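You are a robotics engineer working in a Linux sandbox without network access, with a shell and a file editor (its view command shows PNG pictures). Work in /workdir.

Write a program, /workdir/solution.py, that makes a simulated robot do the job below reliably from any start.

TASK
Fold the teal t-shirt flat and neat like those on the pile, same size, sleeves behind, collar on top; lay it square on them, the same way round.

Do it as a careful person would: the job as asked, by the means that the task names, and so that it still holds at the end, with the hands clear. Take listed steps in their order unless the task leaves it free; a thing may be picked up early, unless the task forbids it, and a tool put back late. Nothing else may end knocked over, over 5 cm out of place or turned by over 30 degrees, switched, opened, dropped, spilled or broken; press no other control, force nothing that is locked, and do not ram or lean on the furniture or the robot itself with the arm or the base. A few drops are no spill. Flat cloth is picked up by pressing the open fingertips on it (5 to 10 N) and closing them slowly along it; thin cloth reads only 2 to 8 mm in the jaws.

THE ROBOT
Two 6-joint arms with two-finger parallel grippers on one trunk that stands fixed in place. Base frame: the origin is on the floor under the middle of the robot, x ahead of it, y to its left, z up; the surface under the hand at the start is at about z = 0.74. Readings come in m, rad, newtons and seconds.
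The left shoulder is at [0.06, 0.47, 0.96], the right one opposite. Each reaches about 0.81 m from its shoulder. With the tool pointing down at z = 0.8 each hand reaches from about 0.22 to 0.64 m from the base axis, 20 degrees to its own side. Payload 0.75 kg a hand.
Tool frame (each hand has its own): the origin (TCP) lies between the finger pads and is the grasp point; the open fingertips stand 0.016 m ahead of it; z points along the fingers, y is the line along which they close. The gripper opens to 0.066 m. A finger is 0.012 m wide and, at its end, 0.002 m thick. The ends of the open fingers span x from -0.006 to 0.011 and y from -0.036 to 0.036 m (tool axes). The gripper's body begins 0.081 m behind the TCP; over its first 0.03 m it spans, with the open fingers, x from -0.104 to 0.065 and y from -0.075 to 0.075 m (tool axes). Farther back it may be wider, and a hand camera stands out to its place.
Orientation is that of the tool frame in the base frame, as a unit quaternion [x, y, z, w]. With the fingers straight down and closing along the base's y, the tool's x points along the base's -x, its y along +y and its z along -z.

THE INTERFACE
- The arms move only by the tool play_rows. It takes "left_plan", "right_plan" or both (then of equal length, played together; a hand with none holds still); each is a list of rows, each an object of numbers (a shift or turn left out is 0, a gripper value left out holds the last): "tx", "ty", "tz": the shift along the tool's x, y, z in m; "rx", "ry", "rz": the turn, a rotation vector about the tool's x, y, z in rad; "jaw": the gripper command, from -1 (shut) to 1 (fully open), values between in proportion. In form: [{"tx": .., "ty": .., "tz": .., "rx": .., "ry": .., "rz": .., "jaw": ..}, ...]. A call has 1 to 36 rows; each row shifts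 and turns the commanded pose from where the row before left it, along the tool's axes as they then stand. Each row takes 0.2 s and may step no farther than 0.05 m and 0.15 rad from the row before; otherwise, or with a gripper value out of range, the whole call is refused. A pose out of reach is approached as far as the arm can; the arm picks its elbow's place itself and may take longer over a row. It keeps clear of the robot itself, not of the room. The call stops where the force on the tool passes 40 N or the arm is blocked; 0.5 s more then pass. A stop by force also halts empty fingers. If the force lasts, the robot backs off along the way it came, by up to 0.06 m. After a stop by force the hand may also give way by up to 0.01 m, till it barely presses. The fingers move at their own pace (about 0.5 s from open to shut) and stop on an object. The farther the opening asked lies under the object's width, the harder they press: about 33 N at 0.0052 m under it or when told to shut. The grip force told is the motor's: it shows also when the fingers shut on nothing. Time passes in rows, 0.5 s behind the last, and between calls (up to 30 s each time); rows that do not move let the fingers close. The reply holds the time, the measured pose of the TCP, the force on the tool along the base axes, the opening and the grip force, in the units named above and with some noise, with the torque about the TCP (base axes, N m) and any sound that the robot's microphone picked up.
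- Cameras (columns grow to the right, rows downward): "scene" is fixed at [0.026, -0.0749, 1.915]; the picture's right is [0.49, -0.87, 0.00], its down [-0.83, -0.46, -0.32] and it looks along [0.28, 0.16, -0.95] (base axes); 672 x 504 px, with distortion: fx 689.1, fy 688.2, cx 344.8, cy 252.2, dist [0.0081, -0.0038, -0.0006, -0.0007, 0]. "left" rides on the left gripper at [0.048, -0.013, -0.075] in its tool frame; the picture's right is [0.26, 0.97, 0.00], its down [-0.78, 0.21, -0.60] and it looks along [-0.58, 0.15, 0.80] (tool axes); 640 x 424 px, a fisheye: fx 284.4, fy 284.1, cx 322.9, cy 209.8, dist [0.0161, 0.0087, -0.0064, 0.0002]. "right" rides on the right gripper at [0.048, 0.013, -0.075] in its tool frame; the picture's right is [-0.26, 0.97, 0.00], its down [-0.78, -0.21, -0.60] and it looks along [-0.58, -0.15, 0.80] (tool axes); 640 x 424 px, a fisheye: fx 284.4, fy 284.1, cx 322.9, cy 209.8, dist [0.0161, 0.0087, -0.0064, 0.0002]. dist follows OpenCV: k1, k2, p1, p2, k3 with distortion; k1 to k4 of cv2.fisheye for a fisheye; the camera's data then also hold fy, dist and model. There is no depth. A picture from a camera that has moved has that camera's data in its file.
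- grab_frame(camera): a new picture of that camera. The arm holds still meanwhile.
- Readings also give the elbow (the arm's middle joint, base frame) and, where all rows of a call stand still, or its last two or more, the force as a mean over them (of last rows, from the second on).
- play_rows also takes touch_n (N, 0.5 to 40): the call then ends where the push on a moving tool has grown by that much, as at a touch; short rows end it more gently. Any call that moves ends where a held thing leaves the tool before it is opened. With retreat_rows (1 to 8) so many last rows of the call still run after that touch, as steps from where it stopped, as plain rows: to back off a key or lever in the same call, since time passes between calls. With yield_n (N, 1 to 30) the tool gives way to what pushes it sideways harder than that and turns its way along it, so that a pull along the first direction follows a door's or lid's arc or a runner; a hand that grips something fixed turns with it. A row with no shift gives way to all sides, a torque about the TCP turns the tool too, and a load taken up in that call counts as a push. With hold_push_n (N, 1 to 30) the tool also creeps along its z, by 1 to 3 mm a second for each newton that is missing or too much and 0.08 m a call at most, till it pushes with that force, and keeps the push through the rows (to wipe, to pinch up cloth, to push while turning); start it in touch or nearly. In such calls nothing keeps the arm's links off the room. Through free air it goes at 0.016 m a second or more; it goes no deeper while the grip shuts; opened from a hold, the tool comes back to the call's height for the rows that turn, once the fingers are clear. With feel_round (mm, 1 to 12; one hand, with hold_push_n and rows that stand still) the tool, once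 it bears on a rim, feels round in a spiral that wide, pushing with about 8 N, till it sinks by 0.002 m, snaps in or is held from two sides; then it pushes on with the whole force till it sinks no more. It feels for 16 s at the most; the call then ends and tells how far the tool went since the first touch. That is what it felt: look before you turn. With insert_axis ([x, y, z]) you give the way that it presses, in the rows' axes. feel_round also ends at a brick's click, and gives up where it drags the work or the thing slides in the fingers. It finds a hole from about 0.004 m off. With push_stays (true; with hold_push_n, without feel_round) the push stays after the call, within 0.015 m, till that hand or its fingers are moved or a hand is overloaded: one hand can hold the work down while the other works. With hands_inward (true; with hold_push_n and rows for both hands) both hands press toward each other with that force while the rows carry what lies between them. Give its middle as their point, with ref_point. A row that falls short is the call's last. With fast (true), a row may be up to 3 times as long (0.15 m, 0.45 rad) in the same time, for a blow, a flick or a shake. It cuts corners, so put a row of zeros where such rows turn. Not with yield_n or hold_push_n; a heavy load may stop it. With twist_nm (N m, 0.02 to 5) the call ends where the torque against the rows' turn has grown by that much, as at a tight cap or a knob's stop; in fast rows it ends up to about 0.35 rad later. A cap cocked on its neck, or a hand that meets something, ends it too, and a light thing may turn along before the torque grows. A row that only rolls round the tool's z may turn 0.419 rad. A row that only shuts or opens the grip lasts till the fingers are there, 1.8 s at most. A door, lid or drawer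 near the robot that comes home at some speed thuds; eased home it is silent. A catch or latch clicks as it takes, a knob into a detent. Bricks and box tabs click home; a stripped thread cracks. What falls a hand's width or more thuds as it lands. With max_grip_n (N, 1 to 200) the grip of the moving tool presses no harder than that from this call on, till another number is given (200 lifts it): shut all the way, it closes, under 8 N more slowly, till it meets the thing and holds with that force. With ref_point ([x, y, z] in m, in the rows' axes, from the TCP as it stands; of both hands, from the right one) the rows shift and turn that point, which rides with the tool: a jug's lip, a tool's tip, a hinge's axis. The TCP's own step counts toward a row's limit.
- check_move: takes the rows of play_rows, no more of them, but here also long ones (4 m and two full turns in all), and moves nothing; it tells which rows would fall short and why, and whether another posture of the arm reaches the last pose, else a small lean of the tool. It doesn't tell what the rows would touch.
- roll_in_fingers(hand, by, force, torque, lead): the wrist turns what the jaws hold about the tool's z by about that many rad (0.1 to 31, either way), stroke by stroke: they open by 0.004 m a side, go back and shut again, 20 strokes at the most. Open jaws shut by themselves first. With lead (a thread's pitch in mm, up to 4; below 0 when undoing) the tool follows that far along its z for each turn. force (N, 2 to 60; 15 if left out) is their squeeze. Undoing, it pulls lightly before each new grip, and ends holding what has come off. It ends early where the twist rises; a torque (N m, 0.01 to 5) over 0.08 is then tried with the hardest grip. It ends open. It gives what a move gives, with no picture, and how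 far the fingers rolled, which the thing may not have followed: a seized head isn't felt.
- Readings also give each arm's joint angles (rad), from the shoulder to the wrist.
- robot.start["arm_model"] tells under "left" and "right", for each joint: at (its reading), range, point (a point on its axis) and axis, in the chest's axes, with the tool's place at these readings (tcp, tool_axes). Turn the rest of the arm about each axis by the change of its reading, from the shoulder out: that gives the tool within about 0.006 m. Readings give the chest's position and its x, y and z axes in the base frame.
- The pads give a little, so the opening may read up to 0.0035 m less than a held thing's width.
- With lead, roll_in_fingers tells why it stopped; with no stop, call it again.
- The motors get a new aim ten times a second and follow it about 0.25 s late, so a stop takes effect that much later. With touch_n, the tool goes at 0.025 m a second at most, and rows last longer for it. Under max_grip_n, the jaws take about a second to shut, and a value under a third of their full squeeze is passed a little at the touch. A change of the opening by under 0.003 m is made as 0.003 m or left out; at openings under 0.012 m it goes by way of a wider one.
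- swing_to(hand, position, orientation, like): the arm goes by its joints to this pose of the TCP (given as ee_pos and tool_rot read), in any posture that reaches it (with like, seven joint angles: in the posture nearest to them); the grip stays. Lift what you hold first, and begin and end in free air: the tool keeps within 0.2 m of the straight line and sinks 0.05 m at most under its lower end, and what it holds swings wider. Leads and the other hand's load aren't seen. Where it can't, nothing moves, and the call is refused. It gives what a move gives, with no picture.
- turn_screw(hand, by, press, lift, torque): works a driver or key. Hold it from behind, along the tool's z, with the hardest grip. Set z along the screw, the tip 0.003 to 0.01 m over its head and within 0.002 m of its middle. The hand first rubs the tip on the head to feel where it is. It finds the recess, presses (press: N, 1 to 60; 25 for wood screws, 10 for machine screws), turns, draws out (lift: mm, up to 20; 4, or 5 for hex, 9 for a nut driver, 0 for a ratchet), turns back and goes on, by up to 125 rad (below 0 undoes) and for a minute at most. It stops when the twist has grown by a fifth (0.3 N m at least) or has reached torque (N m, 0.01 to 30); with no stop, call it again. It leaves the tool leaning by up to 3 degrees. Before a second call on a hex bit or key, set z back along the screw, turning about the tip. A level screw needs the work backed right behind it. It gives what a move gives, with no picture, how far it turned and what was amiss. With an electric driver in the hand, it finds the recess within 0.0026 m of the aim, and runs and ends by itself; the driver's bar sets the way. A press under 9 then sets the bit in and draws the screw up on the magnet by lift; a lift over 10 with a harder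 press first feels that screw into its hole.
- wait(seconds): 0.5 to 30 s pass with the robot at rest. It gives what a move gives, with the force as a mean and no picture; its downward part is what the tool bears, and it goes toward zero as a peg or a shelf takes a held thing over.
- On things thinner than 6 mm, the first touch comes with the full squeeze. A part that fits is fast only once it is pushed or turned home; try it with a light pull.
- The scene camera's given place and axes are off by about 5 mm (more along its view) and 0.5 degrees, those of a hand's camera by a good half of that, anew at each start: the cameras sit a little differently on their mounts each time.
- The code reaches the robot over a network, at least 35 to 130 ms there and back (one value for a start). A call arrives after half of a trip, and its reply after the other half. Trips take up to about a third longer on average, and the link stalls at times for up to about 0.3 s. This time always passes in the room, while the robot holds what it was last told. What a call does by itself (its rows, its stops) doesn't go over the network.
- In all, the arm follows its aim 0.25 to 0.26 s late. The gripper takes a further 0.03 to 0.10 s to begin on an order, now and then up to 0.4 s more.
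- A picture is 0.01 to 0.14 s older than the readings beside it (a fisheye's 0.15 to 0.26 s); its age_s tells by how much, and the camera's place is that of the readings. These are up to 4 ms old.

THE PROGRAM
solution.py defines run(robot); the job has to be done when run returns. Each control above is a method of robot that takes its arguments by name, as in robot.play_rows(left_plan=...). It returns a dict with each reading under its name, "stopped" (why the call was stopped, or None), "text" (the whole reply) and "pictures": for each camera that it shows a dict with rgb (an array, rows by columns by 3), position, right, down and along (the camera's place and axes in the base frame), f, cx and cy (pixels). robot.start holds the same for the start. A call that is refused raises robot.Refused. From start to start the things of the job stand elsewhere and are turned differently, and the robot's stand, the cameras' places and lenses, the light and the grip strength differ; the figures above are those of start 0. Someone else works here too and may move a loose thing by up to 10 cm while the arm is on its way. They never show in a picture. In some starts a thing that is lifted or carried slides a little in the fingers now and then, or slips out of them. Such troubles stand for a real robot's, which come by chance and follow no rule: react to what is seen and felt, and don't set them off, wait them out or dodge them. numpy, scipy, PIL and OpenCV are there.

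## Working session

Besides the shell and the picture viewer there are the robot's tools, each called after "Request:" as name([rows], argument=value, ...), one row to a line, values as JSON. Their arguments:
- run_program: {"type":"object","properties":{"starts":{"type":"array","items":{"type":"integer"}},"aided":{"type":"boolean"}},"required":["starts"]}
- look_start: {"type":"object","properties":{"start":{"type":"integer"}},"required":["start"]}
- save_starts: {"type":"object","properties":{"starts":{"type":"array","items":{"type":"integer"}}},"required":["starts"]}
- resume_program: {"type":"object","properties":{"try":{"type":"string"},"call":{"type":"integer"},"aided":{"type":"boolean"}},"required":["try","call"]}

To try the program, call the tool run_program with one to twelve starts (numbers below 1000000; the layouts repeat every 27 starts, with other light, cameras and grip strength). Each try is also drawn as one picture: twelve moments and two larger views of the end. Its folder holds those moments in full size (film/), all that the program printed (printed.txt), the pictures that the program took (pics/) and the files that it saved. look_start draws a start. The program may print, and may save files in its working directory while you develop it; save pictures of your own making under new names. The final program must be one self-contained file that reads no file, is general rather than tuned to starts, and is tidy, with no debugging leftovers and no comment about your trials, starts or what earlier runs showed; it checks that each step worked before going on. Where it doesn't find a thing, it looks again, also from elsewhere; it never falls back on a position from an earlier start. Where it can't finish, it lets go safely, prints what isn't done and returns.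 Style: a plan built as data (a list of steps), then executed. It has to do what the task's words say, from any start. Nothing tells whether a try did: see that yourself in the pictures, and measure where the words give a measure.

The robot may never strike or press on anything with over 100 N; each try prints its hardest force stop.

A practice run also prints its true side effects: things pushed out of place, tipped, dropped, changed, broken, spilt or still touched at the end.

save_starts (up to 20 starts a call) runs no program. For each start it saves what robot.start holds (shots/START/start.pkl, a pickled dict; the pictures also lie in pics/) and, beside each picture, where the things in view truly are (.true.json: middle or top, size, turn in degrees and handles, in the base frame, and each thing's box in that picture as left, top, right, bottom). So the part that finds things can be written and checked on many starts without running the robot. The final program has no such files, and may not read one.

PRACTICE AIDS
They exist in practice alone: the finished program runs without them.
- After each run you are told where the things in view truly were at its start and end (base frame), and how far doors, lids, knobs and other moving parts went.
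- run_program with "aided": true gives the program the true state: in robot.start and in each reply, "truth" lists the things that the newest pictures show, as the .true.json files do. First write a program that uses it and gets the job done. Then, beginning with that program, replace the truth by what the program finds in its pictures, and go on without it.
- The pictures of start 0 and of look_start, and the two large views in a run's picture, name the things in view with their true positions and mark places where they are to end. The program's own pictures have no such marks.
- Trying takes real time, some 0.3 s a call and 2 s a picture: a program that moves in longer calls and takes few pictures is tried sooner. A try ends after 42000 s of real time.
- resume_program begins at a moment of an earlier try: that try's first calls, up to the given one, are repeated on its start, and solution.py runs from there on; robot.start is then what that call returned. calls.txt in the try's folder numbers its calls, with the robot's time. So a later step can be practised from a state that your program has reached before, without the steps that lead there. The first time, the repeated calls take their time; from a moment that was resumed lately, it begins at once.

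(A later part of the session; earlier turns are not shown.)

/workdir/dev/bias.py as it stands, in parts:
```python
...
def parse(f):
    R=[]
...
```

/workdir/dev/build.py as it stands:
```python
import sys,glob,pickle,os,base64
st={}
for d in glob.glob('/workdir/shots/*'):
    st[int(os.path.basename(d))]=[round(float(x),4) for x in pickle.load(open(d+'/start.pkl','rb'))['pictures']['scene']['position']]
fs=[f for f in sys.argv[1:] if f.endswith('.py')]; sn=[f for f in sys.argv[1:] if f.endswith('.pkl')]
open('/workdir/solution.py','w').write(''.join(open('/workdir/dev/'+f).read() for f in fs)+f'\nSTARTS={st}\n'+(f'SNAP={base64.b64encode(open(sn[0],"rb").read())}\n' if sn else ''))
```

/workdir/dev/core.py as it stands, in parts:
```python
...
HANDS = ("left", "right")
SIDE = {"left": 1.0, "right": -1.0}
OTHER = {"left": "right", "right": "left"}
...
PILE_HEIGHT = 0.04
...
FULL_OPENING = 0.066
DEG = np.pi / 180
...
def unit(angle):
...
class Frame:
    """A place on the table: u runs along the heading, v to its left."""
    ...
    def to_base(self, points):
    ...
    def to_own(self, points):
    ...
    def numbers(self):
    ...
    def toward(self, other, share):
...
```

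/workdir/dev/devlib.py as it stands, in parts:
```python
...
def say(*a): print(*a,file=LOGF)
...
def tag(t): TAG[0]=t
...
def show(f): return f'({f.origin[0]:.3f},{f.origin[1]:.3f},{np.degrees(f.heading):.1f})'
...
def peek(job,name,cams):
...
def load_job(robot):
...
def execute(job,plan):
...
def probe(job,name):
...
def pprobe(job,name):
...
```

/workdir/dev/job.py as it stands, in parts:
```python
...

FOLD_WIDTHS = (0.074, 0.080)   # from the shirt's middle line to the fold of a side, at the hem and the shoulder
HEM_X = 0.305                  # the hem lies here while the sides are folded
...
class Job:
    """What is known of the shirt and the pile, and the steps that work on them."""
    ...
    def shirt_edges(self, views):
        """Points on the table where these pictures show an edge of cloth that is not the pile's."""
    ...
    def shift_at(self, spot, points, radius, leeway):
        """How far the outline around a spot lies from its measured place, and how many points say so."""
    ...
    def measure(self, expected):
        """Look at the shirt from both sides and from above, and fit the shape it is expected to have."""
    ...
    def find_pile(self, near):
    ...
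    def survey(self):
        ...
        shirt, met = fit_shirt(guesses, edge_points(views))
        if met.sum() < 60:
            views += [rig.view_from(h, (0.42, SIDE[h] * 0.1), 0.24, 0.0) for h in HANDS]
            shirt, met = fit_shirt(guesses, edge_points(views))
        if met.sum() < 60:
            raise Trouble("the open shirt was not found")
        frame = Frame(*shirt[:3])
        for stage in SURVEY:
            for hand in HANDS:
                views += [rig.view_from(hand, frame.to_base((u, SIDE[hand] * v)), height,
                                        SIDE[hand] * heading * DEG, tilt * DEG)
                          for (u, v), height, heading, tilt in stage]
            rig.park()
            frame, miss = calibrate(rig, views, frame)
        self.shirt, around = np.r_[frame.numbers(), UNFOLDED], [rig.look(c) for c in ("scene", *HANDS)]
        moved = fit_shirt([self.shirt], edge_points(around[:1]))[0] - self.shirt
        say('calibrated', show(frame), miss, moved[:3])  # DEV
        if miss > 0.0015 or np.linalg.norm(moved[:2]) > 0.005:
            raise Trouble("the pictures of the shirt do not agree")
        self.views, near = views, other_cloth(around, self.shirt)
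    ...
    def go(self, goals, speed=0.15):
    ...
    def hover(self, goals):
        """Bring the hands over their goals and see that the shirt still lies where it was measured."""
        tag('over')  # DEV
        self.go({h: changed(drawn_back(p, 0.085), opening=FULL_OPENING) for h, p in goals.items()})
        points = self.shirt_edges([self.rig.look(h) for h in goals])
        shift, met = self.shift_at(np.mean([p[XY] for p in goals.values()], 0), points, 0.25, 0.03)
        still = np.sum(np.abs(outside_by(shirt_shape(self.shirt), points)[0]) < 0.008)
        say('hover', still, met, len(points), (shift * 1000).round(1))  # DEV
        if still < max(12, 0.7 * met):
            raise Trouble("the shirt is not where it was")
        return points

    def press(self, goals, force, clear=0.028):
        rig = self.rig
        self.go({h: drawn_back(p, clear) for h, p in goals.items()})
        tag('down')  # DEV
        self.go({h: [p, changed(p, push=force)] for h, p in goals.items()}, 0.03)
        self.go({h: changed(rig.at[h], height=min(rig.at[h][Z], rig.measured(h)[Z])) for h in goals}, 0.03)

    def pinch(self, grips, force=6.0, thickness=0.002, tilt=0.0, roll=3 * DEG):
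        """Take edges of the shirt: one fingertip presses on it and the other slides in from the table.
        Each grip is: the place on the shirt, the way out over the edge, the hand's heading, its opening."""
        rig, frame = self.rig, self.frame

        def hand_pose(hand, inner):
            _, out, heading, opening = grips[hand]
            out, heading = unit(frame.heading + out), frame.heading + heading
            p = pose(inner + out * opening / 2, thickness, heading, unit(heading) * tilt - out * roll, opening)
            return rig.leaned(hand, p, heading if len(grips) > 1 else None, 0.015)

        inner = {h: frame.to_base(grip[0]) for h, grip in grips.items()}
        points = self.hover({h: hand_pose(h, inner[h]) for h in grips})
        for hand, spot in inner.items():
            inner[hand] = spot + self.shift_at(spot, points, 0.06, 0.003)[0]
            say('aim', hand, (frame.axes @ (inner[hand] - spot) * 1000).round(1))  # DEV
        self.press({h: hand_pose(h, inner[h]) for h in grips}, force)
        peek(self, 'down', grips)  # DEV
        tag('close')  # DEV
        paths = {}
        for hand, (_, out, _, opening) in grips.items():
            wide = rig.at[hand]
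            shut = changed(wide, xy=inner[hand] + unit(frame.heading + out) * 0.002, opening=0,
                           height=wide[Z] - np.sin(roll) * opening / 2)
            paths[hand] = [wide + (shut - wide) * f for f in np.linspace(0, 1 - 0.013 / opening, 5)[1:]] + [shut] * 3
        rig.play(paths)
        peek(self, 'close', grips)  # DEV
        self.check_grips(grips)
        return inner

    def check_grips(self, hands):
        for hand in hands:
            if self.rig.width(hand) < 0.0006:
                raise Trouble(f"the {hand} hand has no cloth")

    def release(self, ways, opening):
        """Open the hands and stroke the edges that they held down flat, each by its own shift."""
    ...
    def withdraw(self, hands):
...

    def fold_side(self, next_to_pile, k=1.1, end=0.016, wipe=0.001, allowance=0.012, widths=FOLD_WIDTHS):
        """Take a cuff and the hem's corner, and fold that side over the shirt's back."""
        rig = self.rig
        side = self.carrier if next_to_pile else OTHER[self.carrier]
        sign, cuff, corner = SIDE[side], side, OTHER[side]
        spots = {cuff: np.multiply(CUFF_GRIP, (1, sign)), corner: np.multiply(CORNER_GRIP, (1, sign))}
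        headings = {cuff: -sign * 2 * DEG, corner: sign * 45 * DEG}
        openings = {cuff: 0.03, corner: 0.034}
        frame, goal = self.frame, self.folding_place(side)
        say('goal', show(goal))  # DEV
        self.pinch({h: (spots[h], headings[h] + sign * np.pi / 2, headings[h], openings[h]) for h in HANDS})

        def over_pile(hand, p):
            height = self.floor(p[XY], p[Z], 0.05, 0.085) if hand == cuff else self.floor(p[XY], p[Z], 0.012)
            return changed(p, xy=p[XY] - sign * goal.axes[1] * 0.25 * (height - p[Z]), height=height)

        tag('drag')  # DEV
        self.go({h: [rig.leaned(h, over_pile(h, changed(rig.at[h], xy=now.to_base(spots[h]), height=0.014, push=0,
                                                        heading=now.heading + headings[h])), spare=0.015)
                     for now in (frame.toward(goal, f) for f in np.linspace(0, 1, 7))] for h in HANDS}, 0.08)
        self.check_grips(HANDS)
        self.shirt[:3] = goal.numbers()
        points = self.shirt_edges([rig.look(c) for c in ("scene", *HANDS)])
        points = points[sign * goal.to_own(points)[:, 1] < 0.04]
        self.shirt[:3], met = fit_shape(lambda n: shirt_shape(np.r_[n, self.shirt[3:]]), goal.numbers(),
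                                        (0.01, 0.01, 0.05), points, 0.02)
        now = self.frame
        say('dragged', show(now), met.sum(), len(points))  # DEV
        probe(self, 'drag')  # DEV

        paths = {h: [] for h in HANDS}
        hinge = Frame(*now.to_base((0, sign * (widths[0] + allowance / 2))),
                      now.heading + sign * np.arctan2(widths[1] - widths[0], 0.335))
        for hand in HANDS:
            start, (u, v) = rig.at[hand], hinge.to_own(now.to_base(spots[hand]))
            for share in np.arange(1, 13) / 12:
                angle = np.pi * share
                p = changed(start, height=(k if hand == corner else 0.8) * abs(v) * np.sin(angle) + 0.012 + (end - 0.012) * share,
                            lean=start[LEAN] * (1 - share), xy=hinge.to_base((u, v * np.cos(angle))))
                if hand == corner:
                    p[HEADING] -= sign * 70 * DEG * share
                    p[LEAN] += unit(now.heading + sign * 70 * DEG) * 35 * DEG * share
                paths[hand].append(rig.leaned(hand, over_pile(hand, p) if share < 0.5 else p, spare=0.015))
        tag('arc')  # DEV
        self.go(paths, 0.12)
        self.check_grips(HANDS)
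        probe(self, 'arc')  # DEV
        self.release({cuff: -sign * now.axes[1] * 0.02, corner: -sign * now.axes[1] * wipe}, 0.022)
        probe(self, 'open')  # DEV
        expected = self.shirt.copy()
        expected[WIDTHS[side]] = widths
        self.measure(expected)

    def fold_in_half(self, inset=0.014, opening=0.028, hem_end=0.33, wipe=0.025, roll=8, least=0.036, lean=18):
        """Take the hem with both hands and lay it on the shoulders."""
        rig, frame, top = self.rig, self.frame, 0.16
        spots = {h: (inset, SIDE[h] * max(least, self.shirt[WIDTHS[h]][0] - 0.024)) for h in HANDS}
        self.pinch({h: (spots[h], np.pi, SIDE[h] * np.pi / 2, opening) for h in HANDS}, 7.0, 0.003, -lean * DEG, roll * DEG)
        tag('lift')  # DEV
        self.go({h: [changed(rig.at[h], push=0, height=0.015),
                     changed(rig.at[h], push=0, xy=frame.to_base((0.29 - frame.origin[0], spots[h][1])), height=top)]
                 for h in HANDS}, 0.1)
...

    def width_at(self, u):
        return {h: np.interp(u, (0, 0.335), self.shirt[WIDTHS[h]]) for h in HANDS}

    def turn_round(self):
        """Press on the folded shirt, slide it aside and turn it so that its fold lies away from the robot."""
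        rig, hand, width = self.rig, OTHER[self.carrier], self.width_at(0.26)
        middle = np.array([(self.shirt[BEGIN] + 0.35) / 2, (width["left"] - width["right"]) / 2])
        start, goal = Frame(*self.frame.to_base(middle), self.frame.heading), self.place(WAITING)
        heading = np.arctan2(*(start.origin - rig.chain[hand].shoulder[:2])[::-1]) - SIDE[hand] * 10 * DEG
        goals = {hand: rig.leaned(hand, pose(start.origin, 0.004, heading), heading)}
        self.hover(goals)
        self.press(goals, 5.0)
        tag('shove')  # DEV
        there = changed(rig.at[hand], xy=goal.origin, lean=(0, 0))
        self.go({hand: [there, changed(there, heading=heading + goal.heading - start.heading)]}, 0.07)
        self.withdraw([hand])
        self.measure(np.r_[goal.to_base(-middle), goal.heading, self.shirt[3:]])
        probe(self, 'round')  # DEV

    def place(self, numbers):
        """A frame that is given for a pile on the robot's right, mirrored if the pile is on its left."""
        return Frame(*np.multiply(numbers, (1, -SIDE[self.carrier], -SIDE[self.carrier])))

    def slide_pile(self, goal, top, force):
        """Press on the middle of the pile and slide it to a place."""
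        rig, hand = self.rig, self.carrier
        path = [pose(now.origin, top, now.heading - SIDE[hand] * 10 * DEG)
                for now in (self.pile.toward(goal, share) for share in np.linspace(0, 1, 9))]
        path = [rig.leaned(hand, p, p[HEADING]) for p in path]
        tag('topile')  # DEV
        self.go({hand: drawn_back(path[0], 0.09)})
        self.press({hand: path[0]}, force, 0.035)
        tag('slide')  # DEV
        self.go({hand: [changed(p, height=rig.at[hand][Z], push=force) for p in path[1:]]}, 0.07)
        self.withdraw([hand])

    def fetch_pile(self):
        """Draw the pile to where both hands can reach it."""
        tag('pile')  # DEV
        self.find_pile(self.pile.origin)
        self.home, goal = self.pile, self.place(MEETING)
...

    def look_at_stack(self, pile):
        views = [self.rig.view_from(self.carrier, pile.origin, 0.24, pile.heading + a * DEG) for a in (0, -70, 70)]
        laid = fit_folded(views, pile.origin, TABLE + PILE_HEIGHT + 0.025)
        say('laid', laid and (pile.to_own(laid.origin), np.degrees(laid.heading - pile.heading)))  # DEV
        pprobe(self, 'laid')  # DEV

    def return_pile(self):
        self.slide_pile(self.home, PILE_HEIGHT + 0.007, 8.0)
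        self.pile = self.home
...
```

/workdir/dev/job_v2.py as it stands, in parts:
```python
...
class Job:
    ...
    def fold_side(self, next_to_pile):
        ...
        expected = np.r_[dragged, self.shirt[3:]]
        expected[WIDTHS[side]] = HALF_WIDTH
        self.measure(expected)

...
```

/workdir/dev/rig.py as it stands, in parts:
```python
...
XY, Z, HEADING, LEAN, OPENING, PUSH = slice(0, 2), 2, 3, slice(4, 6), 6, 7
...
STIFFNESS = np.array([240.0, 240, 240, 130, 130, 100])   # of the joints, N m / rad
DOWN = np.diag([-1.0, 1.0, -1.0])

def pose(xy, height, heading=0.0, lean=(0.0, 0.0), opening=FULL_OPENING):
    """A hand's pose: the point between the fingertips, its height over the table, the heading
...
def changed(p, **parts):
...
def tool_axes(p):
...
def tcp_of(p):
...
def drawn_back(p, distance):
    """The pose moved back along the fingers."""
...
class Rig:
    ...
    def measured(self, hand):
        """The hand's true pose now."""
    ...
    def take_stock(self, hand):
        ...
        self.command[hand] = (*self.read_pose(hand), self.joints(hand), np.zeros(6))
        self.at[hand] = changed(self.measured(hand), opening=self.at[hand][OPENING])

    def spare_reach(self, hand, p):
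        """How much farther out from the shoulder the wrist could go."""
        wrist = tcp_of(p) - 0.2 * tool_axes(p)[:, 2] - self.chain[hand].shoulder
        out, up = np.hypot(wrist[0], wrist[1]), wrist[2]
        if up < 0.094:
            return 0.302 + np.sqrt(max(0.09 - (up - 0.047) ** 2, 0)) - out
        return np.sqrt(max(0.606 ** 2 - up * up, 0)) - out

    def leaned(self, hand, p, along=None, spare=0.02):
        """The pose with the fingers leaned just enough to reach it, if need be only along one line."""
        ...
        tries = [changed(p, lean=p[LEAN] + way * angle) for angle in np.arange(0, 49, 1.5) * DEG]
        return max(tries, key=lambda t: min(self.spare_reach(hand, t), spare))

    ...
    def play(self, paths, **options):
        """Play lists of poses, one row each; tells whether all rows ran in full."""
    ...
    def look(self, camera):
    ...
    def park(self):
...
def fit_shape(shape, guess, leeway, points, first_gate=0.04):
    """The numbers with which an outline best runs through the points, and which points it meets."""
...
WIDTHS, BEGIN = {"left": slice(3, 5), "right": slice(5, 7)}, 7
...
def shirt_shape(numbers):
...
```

```bash
cd /workdir/dev && cp job.py job_v5.py && cp rig.py rig_v5.py && python3 - <<'E'
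import re
r=open('rig.py').read()
r=r.replace('''        self.at[hand] = changed(self.measured(hand), opening=self.at[hand][OPENING])

    def spare_reach''','''        self.at[hand] = changed(self.measured(hand), opening=self.at[hand][OPENING])

    def trim(self, hands):
        """Let the next move make up for what the hands, at rest in free air, are off their poses."""
        for hand in hands:
            (tcp, axes, *rest), aimed, got = self.command[hand], self.at[hand], self.measured(hand)
            self.command[hand] = (tcp + tcp_of(got) - tcp_of(aimed), tool_axes(got) @ tool_axes(aimed).T @ axes, *rest)

    def spare_reach''')
r=r.replace('''        return max(tries, key=lambda t: min(self.spare_reach(hand, t), spare))''','''        tries = [p] + [t for t in tries if np.linalg.norm(t[LEAN]) < MOST_LEAN]
        return max(tries, key=lambda t: min(self.spare_reach(hand, t), spare))''')
r=r.replace('''DOWN = np.diag''','''MOST_LEAN = 49 * DEG    # beyond it the wrist straightens and loses a freedom
DOWN = np.diag''')
open('rig.py','w').write(r)

j=open('job.py').read()
j=j.replace('''        self.go({h: changed(drawn_back(p, 0.085), opening=FULL_OPENING) for h, p in goals.items()})
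''','''        self.go({h: changed(drawn_back(p, 0.085), opening=FULL_OPENING) for h, p in goals.items()})
        self.rig.trim(goals)
''')
j=j.replace('''        self.go({h: drawn_back(p, clear) for h, p in goals.items()})
''','''        self.go({h: drawn_back(p, clear) for h, p in goals.items()}, 0.1)
        rig.trim(goals)
''')
# pinch in base terms
a=j.index('    def pinch('); b=j.index('    def check_grips')
j=j[:a]+'''    def pinch(self, grips, force=6.0, thickness=0.002, tilt=0.0, roll=3 * DEG):
        """Take edges of the shirt: one fingertip presses on it and the other slides in from the table.
        Each grip is: the place on the cloth, the way out over the edge, the hand's heading, its opening."""
        rig = self.rig

        def hand_pose(hand, inner):
            _, out, heading, opening = grips[hand]
            p = pose(inner + unit(out) * opening / 2, thickness, heading, unit(heading) * tilt - unit(out) * roll, opening)
            return rig.leaned(hand, p, heading if len(grips) > 1 else None, 0.015)

        inner = {h: grip[0] for h, grip in grips.items()}
        points = self.hover({h: hand_pose(h, inner[h]) for h in grips})
        for hand, spot in inner.items():
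            inner[hand] = spot + self.shift_at(spot, points, 0.06, 0.003)[0]
            say('aim', hand, (self.frame.axes @ (inner[hand] - spot) * 1000).round(1))  # DEV
        self.press({h: hand_pose(h, inner[h]) for h in grips}, force)
        peek(self, 'down', grips)  # DEV
        tag('close')  # DEV
        paths = {}
        for hand, (_, out, _, opening) in grips.items():
            wide = rig.at[hand]
            shut = changed(wide, xy=inner[hand] + unit(out) * 0.002, opening=0, height=wide[Z] - np.sin(roll) * opening / 2)
            paths[hand] = [wide + (shut - wide) * f for f in np.linspace(0, 1 - 0.013 / opening, 5)[1:]] + [shut] * 3
        rig.play(paths)
        peek(self, 'close', grips)  # DEV
        self.check_grips(grips)

'''+j[b:]
j=j.replace('''        self.pinch({h: (spots[h], headings[h] + sign * np.pi / 2, headings[h], openings[h]) for h in HANDS})''',
'''        self.pinch({h: (frame.to_base(spots[h]), frame.heading + headings[h] + sign * np.pi / 2,
                        frame.heading + headings[h], openings[h]) for h in HANDS})''')
j=j.replace('''        self.check_grips(HANDS)
        self.shirt[:3] = goal.numbers()
''','''        self.check_grips(HANDS)
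        rig.trim(HANDS)
        self.shirt[:3] = goal.numbers()
''')
j=j.replace('''        hinge = Frame(*now.to_base((0, sign * (widths[0] + allowance / 2))),
                      now.heading + sign * np.arctan2(widths[1] - widths[0], 0.335))
        for hand in HANDS:
            start, (u, v) = rig.at[hand], hinge.to_own(now.to_base(spots[hand]))
''','''        for hand in HANDS:
            hinge = Frame(*now.to_base((0, sign * (HALF_WIDTH + slack[hand == cuff]))), now.heading)
            start, (u, v) = rig.at[hand], hinge.to_own(now.to_base(spots[hand]))
''')
j=j.replace('allowance=0.012, widths=FOLD_WIDTHS','slack=(0.006, 0.010)').replace('expected[WIDTHS[side]] = widths','expected[WIDTHS[side]] = HALF_WIDTH')
j=j.replace('''FOLD_WIDTHS = (0.074, 0.080)   # from the shirt's middle line to the fold of a side, at the hem and the shoulder''','''HALF_WIDTH = 0.077             # from the shirt's middle line to the fold of a side''')
a=j.index('    def fold_in_half('); b=j.index('    def look_at_stack')
j=j[:a]+'''    def width_at(self, u):
        return {h: np.interp(u, (0, 0.335), self.shirt[WIDTHS[h]]) for h in HANDS}

    def turn_round(self, at=0.175, across=True, hem=0.675, force=5.0):
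        """Press on the shirt and turn it so that its collar lies toward the robot."""
        rig, hand, frame = self.rig, OTHER[self.carrier], self.frame
        side = SIDE[hand]
        heading = frame.heading - side * (np.pi if across else np.pi / 2)
        goals = {hand: rig.leaned(hand, pose(frame.to_base((at, 0)), 0.003, heading), heading)}
        self.hover(goals)
        self.press(goals, force)
        tag('shove')  # DEV
        goal = Frame(hem, side * 0.01, side * np.pi)
        aside = changed(rig.at[hand], xy=(0.475, side * 0.11), lean=(0, 0))
        turned = changed(aside, heading=heading + goal.heading - frame.heading)
        there = rig.leaned(hand, changed(turned, xy=goal.to_base((at, 0))), turned[HEADING])
        self.go({hand: [aside, turned, there]}, 0.07)
        self.withdraw([hand])
        self.measure(np.r_[goal.numbers(), self.shirt[3:]])
        probe(self, 'round')  # DEV

    def take_end(self, end, apart, opening, *pressing):
        """Take the shirt's near end with both hands, to the left and the right of a place on it."""
        self.pinch({h: (end.to_base((0, SIDE[h] * apart)), end.heading + np.pi, end.heading + SIDE[h] * np.pi / 2, opening)
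                    for h in HANDS}, *pressing)

    def carry(self, apart, way, tilt=16 * DEG, speed=0.1):
        """Carry the end that the hands hold along a way of (frame, distance along it, height)."""
        rig = self.rig
        self.go({h: [rig.leaned(h, pose(place.to_base((u, SIDE[h] * apart)), height, place.heading + SIDE[h] * np.pi / 2,
                                        -SIDE[h] * place.axes[1] * tilt, 0), spare=0.015)
                     for place, u, height in way] for h in HANDS}, speed)
        self.check_grips(HANDS)

    def fold_in_half(self, grip=0.315, inward=0.018, opening=0.043, lands=0.026, wipe=0.025, roll=5, top=0.15, low=0.028, force=7.0):
        """Take the shoulders with both hands and lay them on the hem."""
        rig, frame, width = self.rig, self.frame, self.width_at(0.33)
        middle, apart = (width["left"] - width["right"]) / 2, (width["left"] + width["right"]) / 2 - inward
        back = frame.heading - np.pi * np.sign(frame.heading)
        end = Frame(*frame.to_base((grip, middle)), back)
        self.take_end(end, apart, opening, force, 0.003, -12 * DEG, roll * DEG)
        tag('lift')  # DEV
        self.carry(apart, [(end, 0, 0.015), (end, 0.03, 0.09), (end, 0.09, top)], 12 * DEG)
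        rig.trim(HANDS)
        points = self.shirt_edges([rig.look(c) for c in ("scene", *HANDS)])
        u, v = frame.to_own(points).T
        points = points[(u < 0.13) & (np.abs(v) < 0.14)]
        self.shirt[:3], met = fit_shape(lambda n: shirt_shape(np.r_[n, self.shirt[3:]]),
                                        np.r_[frame.to_base((0.02, 0)), frame.heading], (0.03, 0.005, 0.01), points)
        now, width = self.frame, self.width_at(0)
        say('lifted', show(now), met.sum(), len(points))  # DEV
        probe(self, 'lift')  # DEV
        goal = Frame(*now.to_base((lands, (width["left"] - width["right"]) / 2)), back + now.heading - frame.heading)
        above = Frame(*end.to_base((0.09, 0)), back)
        tag('lay')  # DEV
        self.carry(apart, [(above.toward(goal, np.sin(angle)), 0, low + (top - low) * np.cos(angle) ** 1.1)
                           for angle in np.linspace(0, 89.9, 9)[1:] * DEG], 12 * DEG, 0.12)
        probe(self, 'arc')  # DEV
        peek(self, 'lay', HANDS + ('scene',))  # DEV
        self.release({h: goal.axes[0] * wipe for h in HANDS}, 0.026)
        self.measure(np.r_[goal.to_base((-grip, middle)), goal.heading, self.shirt[WIDTHS["right"]], self.shirt[WIDTHS["left"]], 0.185])
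        probe(self, 'half')  # DEV

    def packet(self):
        """The frame in the middle of the folded shirt."""
        fold = self.shirt[BEGIN]
        width = self.width_at((fold + 0.335) / 2)
        return Frame(*self.frame.to_base(((fold + 0.357) / 2, (width["left"] - width["right"]) / 2)), self.frame.heading)

    def slide_pile(self, way, top, force):
        """Press on the middle of the pile and slide it along a way of frames."""
        rig, hand = self.rig, self.carrier
        path = [self.pile] + [a.toward(b, share) for a, b in zip([self.pile] + way, way) for share in (0.25, 0.5, 0.75, 1)]
        path = [pose(now.origin, top, now.heading - SIDE[hand] * 10 * DEG) for now in path]
        path = [rig.leaned(hand, p, p[HEADING]) for p in path]
        tag('topile')  # DEV
        self.go({hand: drawn_back(path[0], 0.09)})
        rig.trim([hand])
        self.press({hand: path[0]}, force, 0.035)
        tag('slide')  # DEV
        self.go({hand: [changed(p, height=rig.at[hand][Z], push=force) for p in path[1:]]}, 0.07)
        self.withdraw([hand])

    def fetch_pile(self, gap=0.04):
        """Draw the pile in line with the folded shirt, between it and the robot."""
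        tag('pile')  # DEV
        self.find_pile(self.pile.origin)
        self.home, packet = self.pile, self.packet()
        goal = Frame(*packet.to_base((-0.172 - gap, 0)), packet.heading)
        say('goal', show(goal))  # DEV
        self.slide_pile([Frame(goal.origin[0], self.home.origin[1], goal.heading), goal], PILE_HEIGHT - 0.002, 8.0)
        tag('pile')  # DEV
        self.find_pile(goal.origin)
        pprobe(self, 'fetch')  # DEV
        self.rig.park()

    def lay_on_pile(self, inset=0.018, wipe=0.015, high=0.04, low=0.018, roll=5, apart=0.044, ahead=0.0, force=7.0):
        """Take the fold with both hands and draw the shirt onto the pile."""
        pile, length = self.pile, 0.357 - self.shirt[BEGIN]
        packet = self.packet()
        end = Frame(*packet.to_base((inset - length / 2, 0)), packet.heading)
        self.take_end(end, apart, inset + 0.016, force, 0.004, -16 * DEG, roll * DEG)
        last = inset - length / 2 + ahead
        tag('lift')  # DEV
        self.carry(apart, [(end, 0, 0.02), (end, -0.005, PILE_HEIGHT + high), (pile, 0.02, PILE_HEIGHT + high)])
        self.rig.trim(HANDS)
        peek(self, 'hang', HANDS + ('scene',)); pprobe(self, 'hang')  # DEV
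        tag('lay')  # DEV
        self.carry(apart, [(pile, last + 0.02, PILE_HEIGHT + (high + low) / 2), (pile, last, PILE_HEIGHT + low)], speed=0.07)
        self.release({h: -pile.axes[0] * wipe for h in HANDS}, 0.026)
        tag('mid')  # DEV
        self.look_at_stack(pile)

'''+j[b:]
j=j.replace('''        self.slide_pile(self.home, PILE_HEIGHT + 0.007, 8.0)''','''        self.slide_pile([Frame(self.pile.origin[0], self.home.origin[1], self.pile.heading), self.home], PILE_HEIGHT + 0.007, 8.0)''')
j=re.sub(r'MEETING = .*\nWAITING = .*\n','',j)
open('job.py','w').write(j)
E
cat > e23.py <<'E'

def run(robot):
    job=load_job(robot)
    execute(job,[('round',Job.turn_round,{}),('half',Job.fold_in_half,{}),('fetch',Job.fetch_pile,{}),('onpile',Job.lay_on_pile,{})])
E
python3 build.py core.py rig.py devlib.py job.py e23.py ../runs/018_start18/snap_flap2.pkl && python3 -c "import ast;ast.parse(open('/workdir/solution.py').read())"
```

```text
(no output)
```

Request:
resume_program(try="018_start18", call=144, aided=true)

```text
start 18: the program ran to its end; ended at 325 s after 70 calls; force stops 0; side effects: none; picture: runs/030_start18/film.png
truly, at the start (base frame, m): teal t-shirt middle [0.399, 0.023, 0.742], its own corners (two of the hem, then the upper outer ends) [[0.234, -0.133, 0.742], [0.202, 0.135, 0.745], [0.46, 0.242, 0.743], [0.511, -0.174, 0.743]], the middle of its top edge [0.558, 0.043, 0.742], 100% lying open; folded teal t-shirt middle [0.328, -0.321, 0.77], turned -83.0 degrees; folded teal t-shirt middle [0.328, -0.326, 0.75], turned -86.0 degrees
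truly, at the end (base frame, m): teal t-shirt middle [0.482, 0.023, 0.747], its own corners (two of the hem, then the upper outer ends) [[0.648, -0.01, 0.755], [0.626, -0.064, 0.756], [0.417, 0.097, 0.751], [0.386, 0.011, 0.749]], the middle of its top edge [0.342, 0.088, 0.742], 53% lying open; folded teal t-shirt middle [0.328, -0.321, 0.77], turned -83.0 degrees; folded teal t-shirt middle [0.328, -0.326, 0.75], turned -86.0 degrees
TROUBLE half the left hand has no cloth
TROUBLE half a move was cut short
TROUBLE half a move was cut short
```

```bash
cd /workdir/runs && cut -c1-220 030_start18/log.txt | head -90; ls 030_start18 | grep ^v | tr '\n' ' '; cat ../dev/vm.py | head -30
```

```text
===== round 0 {}
over     t=205/359 l xy=[0.446 0.01 ] h=84.0 a=[-179.   20.    0.] d=[-1.9  1.8  0.9] F=[-4.5, 8.0, 0.9] w=65.5 g=0
hover 169 159 188 [1.2 0.9]
over     t=207/362 l xy=[0.467 0.007] h=30.0 a=[-179.   20.    0.] d=[ 0.4 -1.9  0.6] F=[-4.8, 7.4, 1.8] w=65.5 g=0
down     t=209/369 l xy=[0.478 0.008] h=2.3 a=[-179.   20.    0.] d=[ 1.7 -0.5 -0.7] F=[-4.9, 5.7, 7.4] w=65.5 g=0
down     t=210/375 l xy=[0.478 0.008] h=2.6 a=[-179.   20.    0.] d=[ 1.9 -0.8  0.3] F=[-6.5, 7.4, 9.5] w=65.5 g=0
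shove    t=218/431 l xy=[0.477 0.112] h=4.7 a=[-6. -0. -0.] d=[2.3 2.4 2.4] F=[6.2, -3.5, 2.8] w=65.5 g=0
shove    t=220/450 l xy=[0.507 0.017] h=2.8 a=[ 0. 27.  1.] d=[7.3 7.1 0.5] F=[-5.3, 9.2, 7.5] w=65.9 g=0
up       t=222/457 l xy=[0.455 0.01 ] h=109.5 a=[ 0. 27.  0.] d=[ 0.5 -0.4 -1.9] F=[6.0, -7.8, -1.9] w=65.5 g=0
look     t=225/459 l xy=[0.468 0.134] h=219.1 a=[-80.   0.  -0.] d=[ 1.8  2.1 -0.9] F=[-3.8, 2.5, -3.4] w=65.5 g=0
look     t=225/459 r xy=[ 0.318 -0.434] h=196.7 a=[30. -1.  1.] d=[-2.3  5.7 -3.3] F=[1.0, 0.6, 0.1] w=65.9 g=0
look     t=230/463 r xy=[ 0.466 -0.108] h=220.0 a=[80. -0.  0.] d=[ 0.1  3.5 -0. ] F=[-7.3, -6.2, -2.2] w=65.9 g=0
look     t=230/463 l xy=[0.322 0.44 ] h=193.1 a=[-30.  -0.  -1.] d=[ 2.   0.  -6.9] F=[5.4, -0.2, 1.4] w=65.5 g=0
look     t=234/466 l xy=[0.321 0.44 ] h=192.8 a=[-30.  -0.  -1.] d=[ 1.5  0.1 -7.2] F=[4.2, -0.3, -0.1] w=65.5 g=0
look     t=234/466 r xy=[ 0.319 -0.438] h=198.9 a=[30. -0.  1.] d=[-0.7  1.8 -1.1] F=[5.1, 0.4, 0.4] w=65.9 g=0
found (0.673,0.023,165.6) [149. 101.  12.  24. -10.] 213 304
PROBE round (11,28,15) (14,86,16) (250,-6,12) (263,85,9) (324,17,2) top 34
   TRUTH round {'centre': [0.492, 0.02, 0.747], 'top_z': 0.774, 'own_corners': [[0.655, -0.002, 0.755], [0.638, -0.057, 0.756], [0.432, 0.092, 0.752], [0.397, 0.006, 0.749]], 'lies_open': 0.52, 'neck': [0.355, 0.087, 0.7
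   TRUE FRAME [ 0.647 -0.03 ] 158.2
SNAP round 233.9
===== half 0 {}
over     t=240/472 l xy=[0.349 0.132] h=86.6 a=[ 76.   2. -13.] d=[2.4 0.5 0.8] F=[-3.4, 4.3, 0.6] w=65.5 g=0
over     t=240/472 r xy=[0.314 0.012] h=90.0 a=[-104.    7.   10.] d=[-1.2  2.1  4.2] F=[-3.7, -6.0, 0.1] w=65.9 g=0
hover 128 119 201 [22.9 -8.4]
aim left [-1.2  1.6]
aim right [-1.5 -2.3]
over     t=243/475 l xy=[0.349 0.118] h=29.3 a=[ 75.   2. -13.] d=[-0.2  0.7 -1. ] F=[-2.5, 3.0, 0.4] w=42.5 g=0
over     t=243/475 r xy=[0.327 0.023] h=29.0 a=[-105.    8.   10.] d=[ 2.2  1.2 -1.3] F=[-2.6, -5.5, 1.9] w=42.9 g=0
down     t=246/487 l xy=[0.351 0.111] h=1.3 a=[ 76.   2. -13.] d=[ 1.   0.4 -1.7] F=[-2.3, 3.3, 8.3] w=42.5 g=0
down     t=246/487 r xy=[0.329 0.027] h=2.7 a=[-104.    8.   11.] d=[ 0.6 -0.6 -0.3] F=[-5.1, -8.4, 13.2] w=42.9 g=0
down     t=246/496 l xy=[0.351 0.112] h=1.3 a=[ 76.   2. -13.] d=[ 1.   0.7 -0.1] F=[-2.7, 5.9, 10.8] w=42.5 g=0
down     t=246/496 r xy=[0.329 0.026] h=1.6 a=[-104.    8.   11.] d=[ 0.4 -1.  -1.1] F=[-4.8, -7.5, 13.4] w=42.9 g=0
close    t=248/512 l xy=[0.364 0.102] h=1.3 a=[ 75.   2. -13.] d=[-4.2 -3.9  1.8] F=[-6.3, 4.4, 12.1] w=0.0 g=25
close    t=248/512 r xy=[0.341 0.026] h=2.5 a=[-103.    8.   11.] d=[-6.8  4.   1.7] F=[-4.6, -5.9, 12.8] w=1.9 g=12
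TROUBLE the left hand has no cloth
close    t=250/521 l xy=[0.367 0.102] h=1.6 a=[ 75.   2. -13.] d=[-1.2 -4.1  2.2] F=[-1.2, -0.5, 3.4] w=0.0 g=26
close    t=250/521 r xy=[0.344 0.027] h=3.4 a=[-103.    8.   11.] d=[-3.3  4.5  2.6] F=[-0.2, 2.1, 4.4] w=1.9 g=12
close    t=251/531 l xy=[0.371 0.103] h=2.8 a=[ 76.   2. -13.] d=[ 2.  -3.1  3.3] F=[0.5, 0.3, 5.2] w=29.6 g=0
close    t=251/531 r xy=[0.348 0.025] h=3.4 a=[-104.    8.   11.] d=[0.4 2.4 2.6] F=[-0.5, 0.2, 5.0] w=29.6 g=0
up       t=253/538 l xy=[0.364 0.129] h=113.5 a=[ 76.   2. -13.] d=[-1.   0.5 -3.4] F=[-0.4, 0.0, -2.8] w=30.0 g=0
up       t=253/538 r xy=[0.332 0.002] h=112.1 a=[-104.    8.   10.] d=[-1.9 -2.2 -6.1] F=[3.7, 6.6, -1.7] w=29.6 g=0
up       t=258/541 l xy=[0.316 0.44 ] h=196.9 a=[-30.  -0.  -1.] d=[-3.6  0.4 -3.1] F=[5.3, -1.6, -1.6] w=65.9 g=0
up       t=258/541 r xy=[ 0.317 -0.441] h=194.6 a=[30. -0.  1.] d=[-2.5 -1.4 -5.4] F=[1.6, 0.1, -2.8] w=65.9 g=0
look     t=260/542 l xy=[0.468 0.196] h=222.0 a=[-80.  -1.  -0.] d=[-2.6  1.5  2. ] F=[-5.3, 3.9, -1.5] w=65.9 g=0
look     t=260/542 r xy=[ 0.317 -0.442] h=194.6 a=[30. -0.  1.] d=[-3.  -1.7 -5.4] F=[0.8, 0.1, -1.7] w=65.9 g=0
look     t=265/546 r xy=[ 0.468 -0.05 ] h=216.6 a=[80.  9. 10.] d=[-2.8 -1.3 -3.4] F=[-6.1, -7.1, -1.4] w=65.9 g=0
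look     t=265/546 l xy=[0.32 0.44] h=197.9 a=[-30.  -0.  -1.] d=[-0.  -0.  -2.1] F=[4.3, -0.1, -0.1] w=65.9 g=0
look     t=270/549 l xy=[0.319 0.44 ] h=197.4 a=[-30.  -0.  -1.] d=[-1.3  0.1 -2.6] F=[4.4, -0.8, -0.2] w=65.9 g=0
look     t=270/549 r xy=[ 0.319 -0.445] h=193.3 a=[30. -0.  1.] d=[-0.6 -4.9 -6.7] F=[4.5, 0.6, -0.4] w=65.9 g=0
found (0.666,0.018,162.5) [144. 109.  12.  18. -10.] 261 356
===== half 1 {}
over     t=275/553 l xy=[0.343 0.139] h=87.4 a=[ 73.   1. -13.] d=[-0.9  0.6  1.6] F=[-3.1, 3.6, 1.0] w=65.9 g=0
over     t=275/553 r xy=[0.306 0.016] h=83.1 a=[-107.    8.   10.] d=[-0.1 -2.1 -2.8] F=[-2.6, -6.1, 0.5] w=65.9 g=0
hover 128 108 199 [14.5 -7.6]
aim left [-0.7 -0.6]
aim right [0.8 0.1]
over     t=279/557 l xy=[0.348 0.125] h=29.1 a=[ 73.   1. -13.] d=[ 2.1 -1.2 -1.2] F=[-4.0, 3.8, 1.9] w=42.9 g=0
over     t=279/557 r xy=[0.315 0.03 ] h=34.3 a=[-107.    8.   10.] d=[2.2 1.9 4. ] F=[-3.0, -6.1, 2.4] w=43.3 g=0
down     t=280/558 l xy=[0.347 0.123] h=25.9 a=[ 72.   1. -13.] d=[ 1.1  2.8 22.9] F=[-4.0, 3.3, 1.7] w=42.9 g=0
down     t=280/558 r xy=[0.316 0.03 ] h=32.5 a=[-107.    8.   10.] d=[-0.8 -3.4 29.5] F=[-2.3, -4.3, 1.3] w=43.3 g=0
     | right hand out of reach, approached as far as the arm can: row 1 (row 1: joint 6 at its end (1 is at the shoulder); short by 0.011 m and 0.035 rad)
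TROUBLE a move was cut short
down     t=281/559 l xy=[0.347 0.123] h=16.7 a=[ 73.   1. -13.] d=[-0.8  0.4 -3.3] F=[-2.7, 2.1, 2.3] w=42.9 g=0
down     t=281/559 r xy=[0.317 0.031] h=15.6 a=[-108.    8.   10.] d=[ 0.8  1.3 -4.4] F=[-0.1, -0.3, 1.7] w=43.3 g=0
down     t=282/559 l xy=[0.347 0.124] h=14.8 a=[ 72.   1. -13.] d=[-0.9  1.6 -5.2] F=[-3.0, 3.7, 1.4] w=42.9 g=0
down     t=282/559 r xy=[0.317 0.031] h=15.6 a=[-108.    8.   10.] d=[ 0.8  1.3 -4.4] F=[-0.8, -0.4, 2.0] w=43.3 g=0
up       t=284/562 l xy=[0.344 0.142] h=133.2 a=[ 72.   1. -13.] d=[-0.6 -3.6 -4.1] F=[-0.3, 0.1, -3.6] w=42.9 g=0
up       t=284/562 r xy=[0.301 0.013] h=131.7 a=[-107.    8.   10.] d=[-1.3  1.2 -5.8] F=[0.6, 0.0, -4.4] w=43.3 g=0
up       t=289/565 l xy=[0.319 0.438] h=198.5 a=[-30.  -0.  -1.] d=[-1.3 -1.9 -1.5] F=[3.7, -0.9, -1.2] w=63.6 g=0
up       t=289/565 r xy=[ 0.318 -0.439] h=192.0 a=[30. -0.  1.] d=[-2.5  0.8 -8. ] F=[0.9, 0.8, -3.7] w=65.1 g=0
look     t=291/566 l xy=[0.463 0.198] h=218.3 a=[-80.  -0.   0.] d=[-3.2 -2.  -1.7] F=[-5.8, 3.6, -1.5] w=63.6 g=0
look     t=291/566 r xy=[ 0.317 -0.44 ] h=192.8 a=[30. -0.  1.] d=[-2.8  0.5 -7.2] F=[1.9, 0.2, -2.0] w=65.1 g=0
look     t=296/570 r xy=[ 0.463 -0.047] h=220.5 a=[80.  9. 10.] d=[-3.3 -3.6  0.5] F=[-7.0, -6.9, -2.3] w=65.1 g=0
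look     t=296/570 l xy=[0.32  0.438] h=195.5 a=[-30.  -0.  -0.] d=[ 0.4 -1.6 -4.5] F=[4.9, -1.6, 1.0] w=63.6 g=0
look     t=301/573 l xy=[0.319 0.439] h=194.9 a=[-30.  -1.  -0.] d=[-0.8 -1.5 -5.1] F=[4.6, -0.6, -0.2] w=63.6 g=0
look     t=301/573 r xy=[ 0.316 -0.441] h=194.1 a=[30. -1.  1.] d=[-4.  -0.9 -5.9] F=[5.1, 0.5, -0.5] w=65.1 g=0
found (0.668,0.016,160.9) [143. 116.  13.  15. -10.] 263 354
===== half 2 {}
over     t=307/578 l xy=[0.349 0.141] h=85.0 a=[ 71.   0. -13.] d=[ 0.8 -1.6 -0.8] F=[-3.2, 3.0, 1.1] w=63.6 g=0
over     t=307/578 r xy=[0.307 0.012] h=87.3 a=[-107.    8.   10.] d=[ 2.  -6.6  1.5] F=[-3.2, -6.2, 0.0] w=65.1 g=0
     | right hand out of reach, approached as far as the arm can: row 23 (row 23: joint 6 at its end (1 is at the shoulder); short by 0.007 m and 0.035 rad)
TROUBLE a move was cut short
over     t=312/580 l xy=[0.316 0.435] h=194.7 a=[-29.  -0.  -1.] d=[-4.1 -5.4 -5.3] F=[0.9, -0.3, -2.5] w=63.6 g=0
over     t=312/580 r xy=[ 0.317 -0.438] h=198.5 a=[30. -1.  1.] d=[-3.2  2.1 -1.5] F=[1.1, -0.6, -3.3] w=65.1 g=0
look     t=315/582 l xy=[0.467 0.204] h=220.0 a=[-80.  -0.  -0.] d=[-3.2  0.8  0. ] F=[-7.1, 4.5, -2.3] w=63.6 g=0
look     t=315/582 r xy=[ 0.317 -0.439] h=199.6 a=[30. -1.  1.] d=[-2.6  1.3 -0.4] F=[0.7, 1.1, -3.0] w=65.1 g=0
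look     t=320/586 r xy=[ 0.468 -0.04 ] h=216.3 a=[80. 10. 11.] d=[-1.7  0.6 -3.7] F=[-7.3, -6.7, -1.8] w=65.1 g=0
look     t=320/586 l xy=[0.317 0.435] h=195.2 a=[-29.  -0.  -1.] d=[-3.4 -5.  -4.8] F=[3.8, -1.8, 0.2] w=63.6 g=0
look     t=324/589 l xy=[0.316 0.436] h=194.6 a=[-29.  -0.  -1.] d=[-4.4 -4.3 -5.4] F=[2.9, -1.0, -0.5] w=63.6 g=0
look     t=324/589 r xy=[ 0.317 -0.436] h=197.5 a=[30. -1.  1.] d=[-2.6  3.6 -2.5] F=[5.0, 0.8, -0.4] w=65.1 g=0
v001_over_left.pkl v002_look_left.pkl v003_look_right.pkl v004_look_scene.pkl v005_round_scene.pkl v006_over_left.pkl v007_over_right.pkl v008_look_left.pkl v009_look_right.pkl v010_look_scene.pkl v011_over_left.pkl v012_over_right.pkl v013_look_left.pkl v014_look_right.pkl v015_look_scene.pkl v016_look_left.pkl v017_look_right.pkl v018_look_scene.pkl """vm.py COLS [crop=x0,x1,y0,y1] files: montage of saved views; scene views are drawn top-down"""
import sys,pickle,cv2,numpy as np,os
sys.path.insert(0,'/workdir/dev')
from core import View
cols=int(sys.argv[1]); fs=sys.argv[2:]; crop=(0.17,0.72,-0.3,0.3); z=0.745; W=1500//cols
while '=' in fs[0]:
    k,v=fs.pop(0).split('=')
    if k=='crop': crop=tuple(map(float,v.split(',')))
    if k=='z': z=float(v)
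    if k=='w': W=int(v)
ims=[]
for f in fs:
    orth=f.endswith(':o'); f=f[:-2] if orth else f
    raw=f.endswith(':r'); f=f[:-2] if raw else f
    if f.endswith('.png'): im=cv2.imread(f); im=cv2.resize(im,(W,int(im.shape[0]*W/im.shape[1])),interpolation=cv2.INTER_AREA)
    else:
        v=View.__new__(View); v.__dict__=pickle.load(open(f,'rb'))
        if (v.name=='scene' or orth) and not raw:
            res=(crop[3]-crop[2])/W; X,Y=np.meshgrid(np.arange(crop[1],crop[0],-res),crop[3]-np.arange(W)*res,indexing='ij')
            m=v.pixels(np.stack([X,Y,X*0+z],-1)).astype(np.float32); im=cv2.remap(v.rgb[:,:,::-1].copy(),m[...,0],m[...,1],cv2.INTER_CUBIC)
            for k in np.arange(-1,1,0.1):
                r=int((crop[1]-k)/res); c=int((crop[3]-k)/res)
                cv2.line(im,(0,r),(8,r),(0,0,255)); cv2.putText(im,'%.1f'%k,(9,r+4),0,0.35,(0,0,255)); cv2.line(im,(c,im.shape[0]-8),(c,im.shape[0]),(0,0,255)); cv2.putText(im,'%.1f'%k,(c-10,im.shape[0]-10),0,0.35,(0,0,255))
        else: im=cv2.resize(v.rgb[:,:,::-1],(W,int(v.rgb.shape[0]*W/v.rgb.shape[1])),interpolation=cv2.INTER_AREA)
    im=np.ascontiguousarray(im); cv2.putText(im,os.path.dirname(f).split('/')[-1][4:]+' '+os.path.basename(f)[:-4],(5,14),0,0.45,(0,0,255),1); ims.append(im)
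while len(ims)%cols: ims.append(ims[0]*0)
rows=[]
for i in range(0,len(ims),cols):
    h=max(x.shape[0] for x in ims[i:i+cols]); rows.append(np.hstack([np.pad(x,((0,h-x.shape[0]),(0,0),(0,0))) for x in ims[i:i+cols]]))
cv2.imwrite('/workdir/pics/m.png',np.vstack(rows))
```

View /workdir/runs/030_start18/film.png

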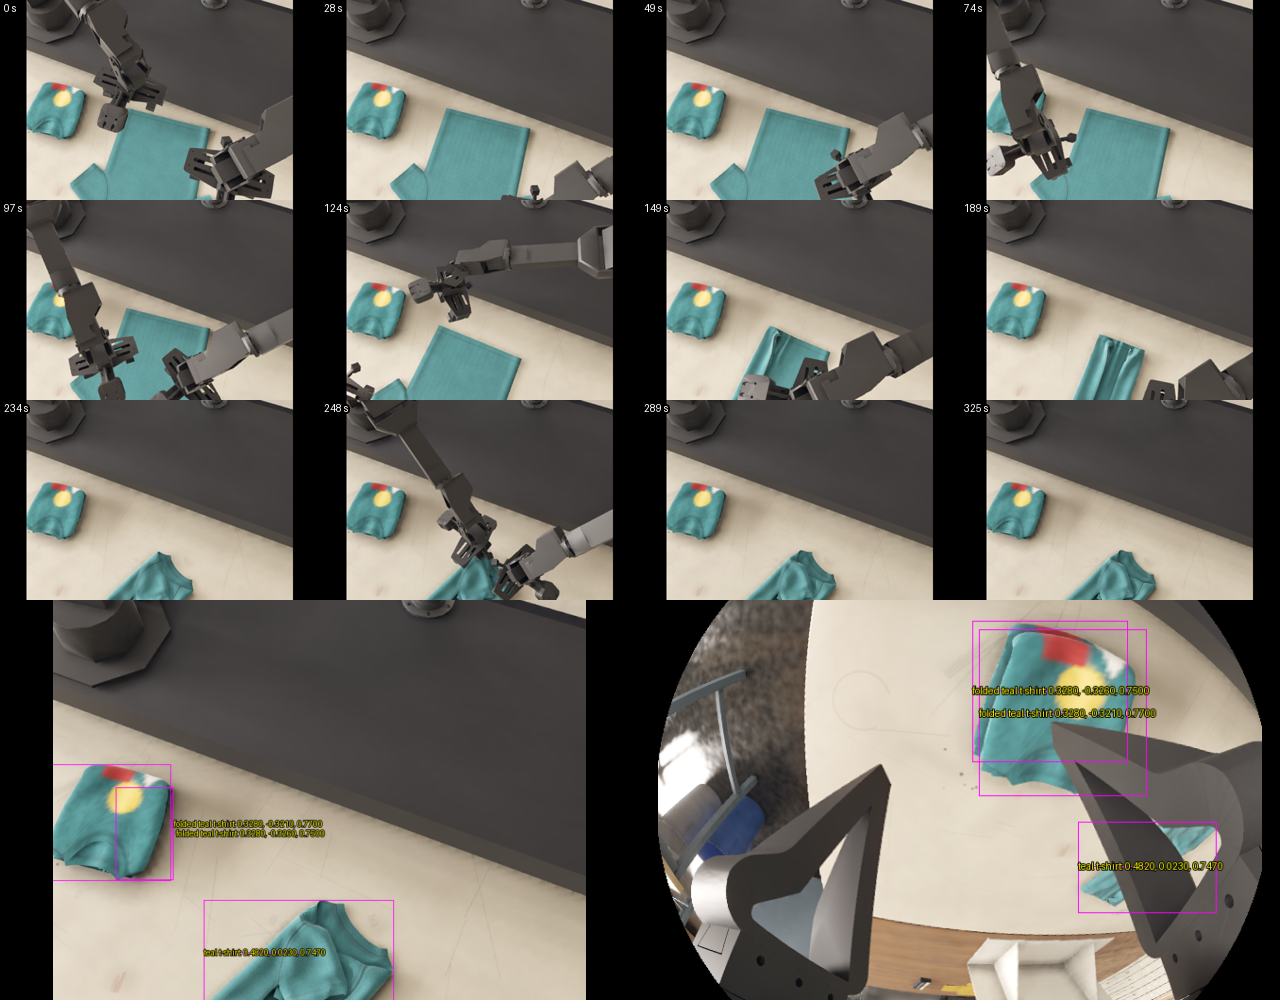

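```bash
cd /workdir/runs && python3 ../dev/vm.py 3 crop=0.25,0.72,-0.2,0.2 $(ls 018_start18/v*flap2_scene.pkl) 030_start18/v004_look_scene.pkl 030_start18/v002_look_left.pkl:o
```

```text
(no output)
```

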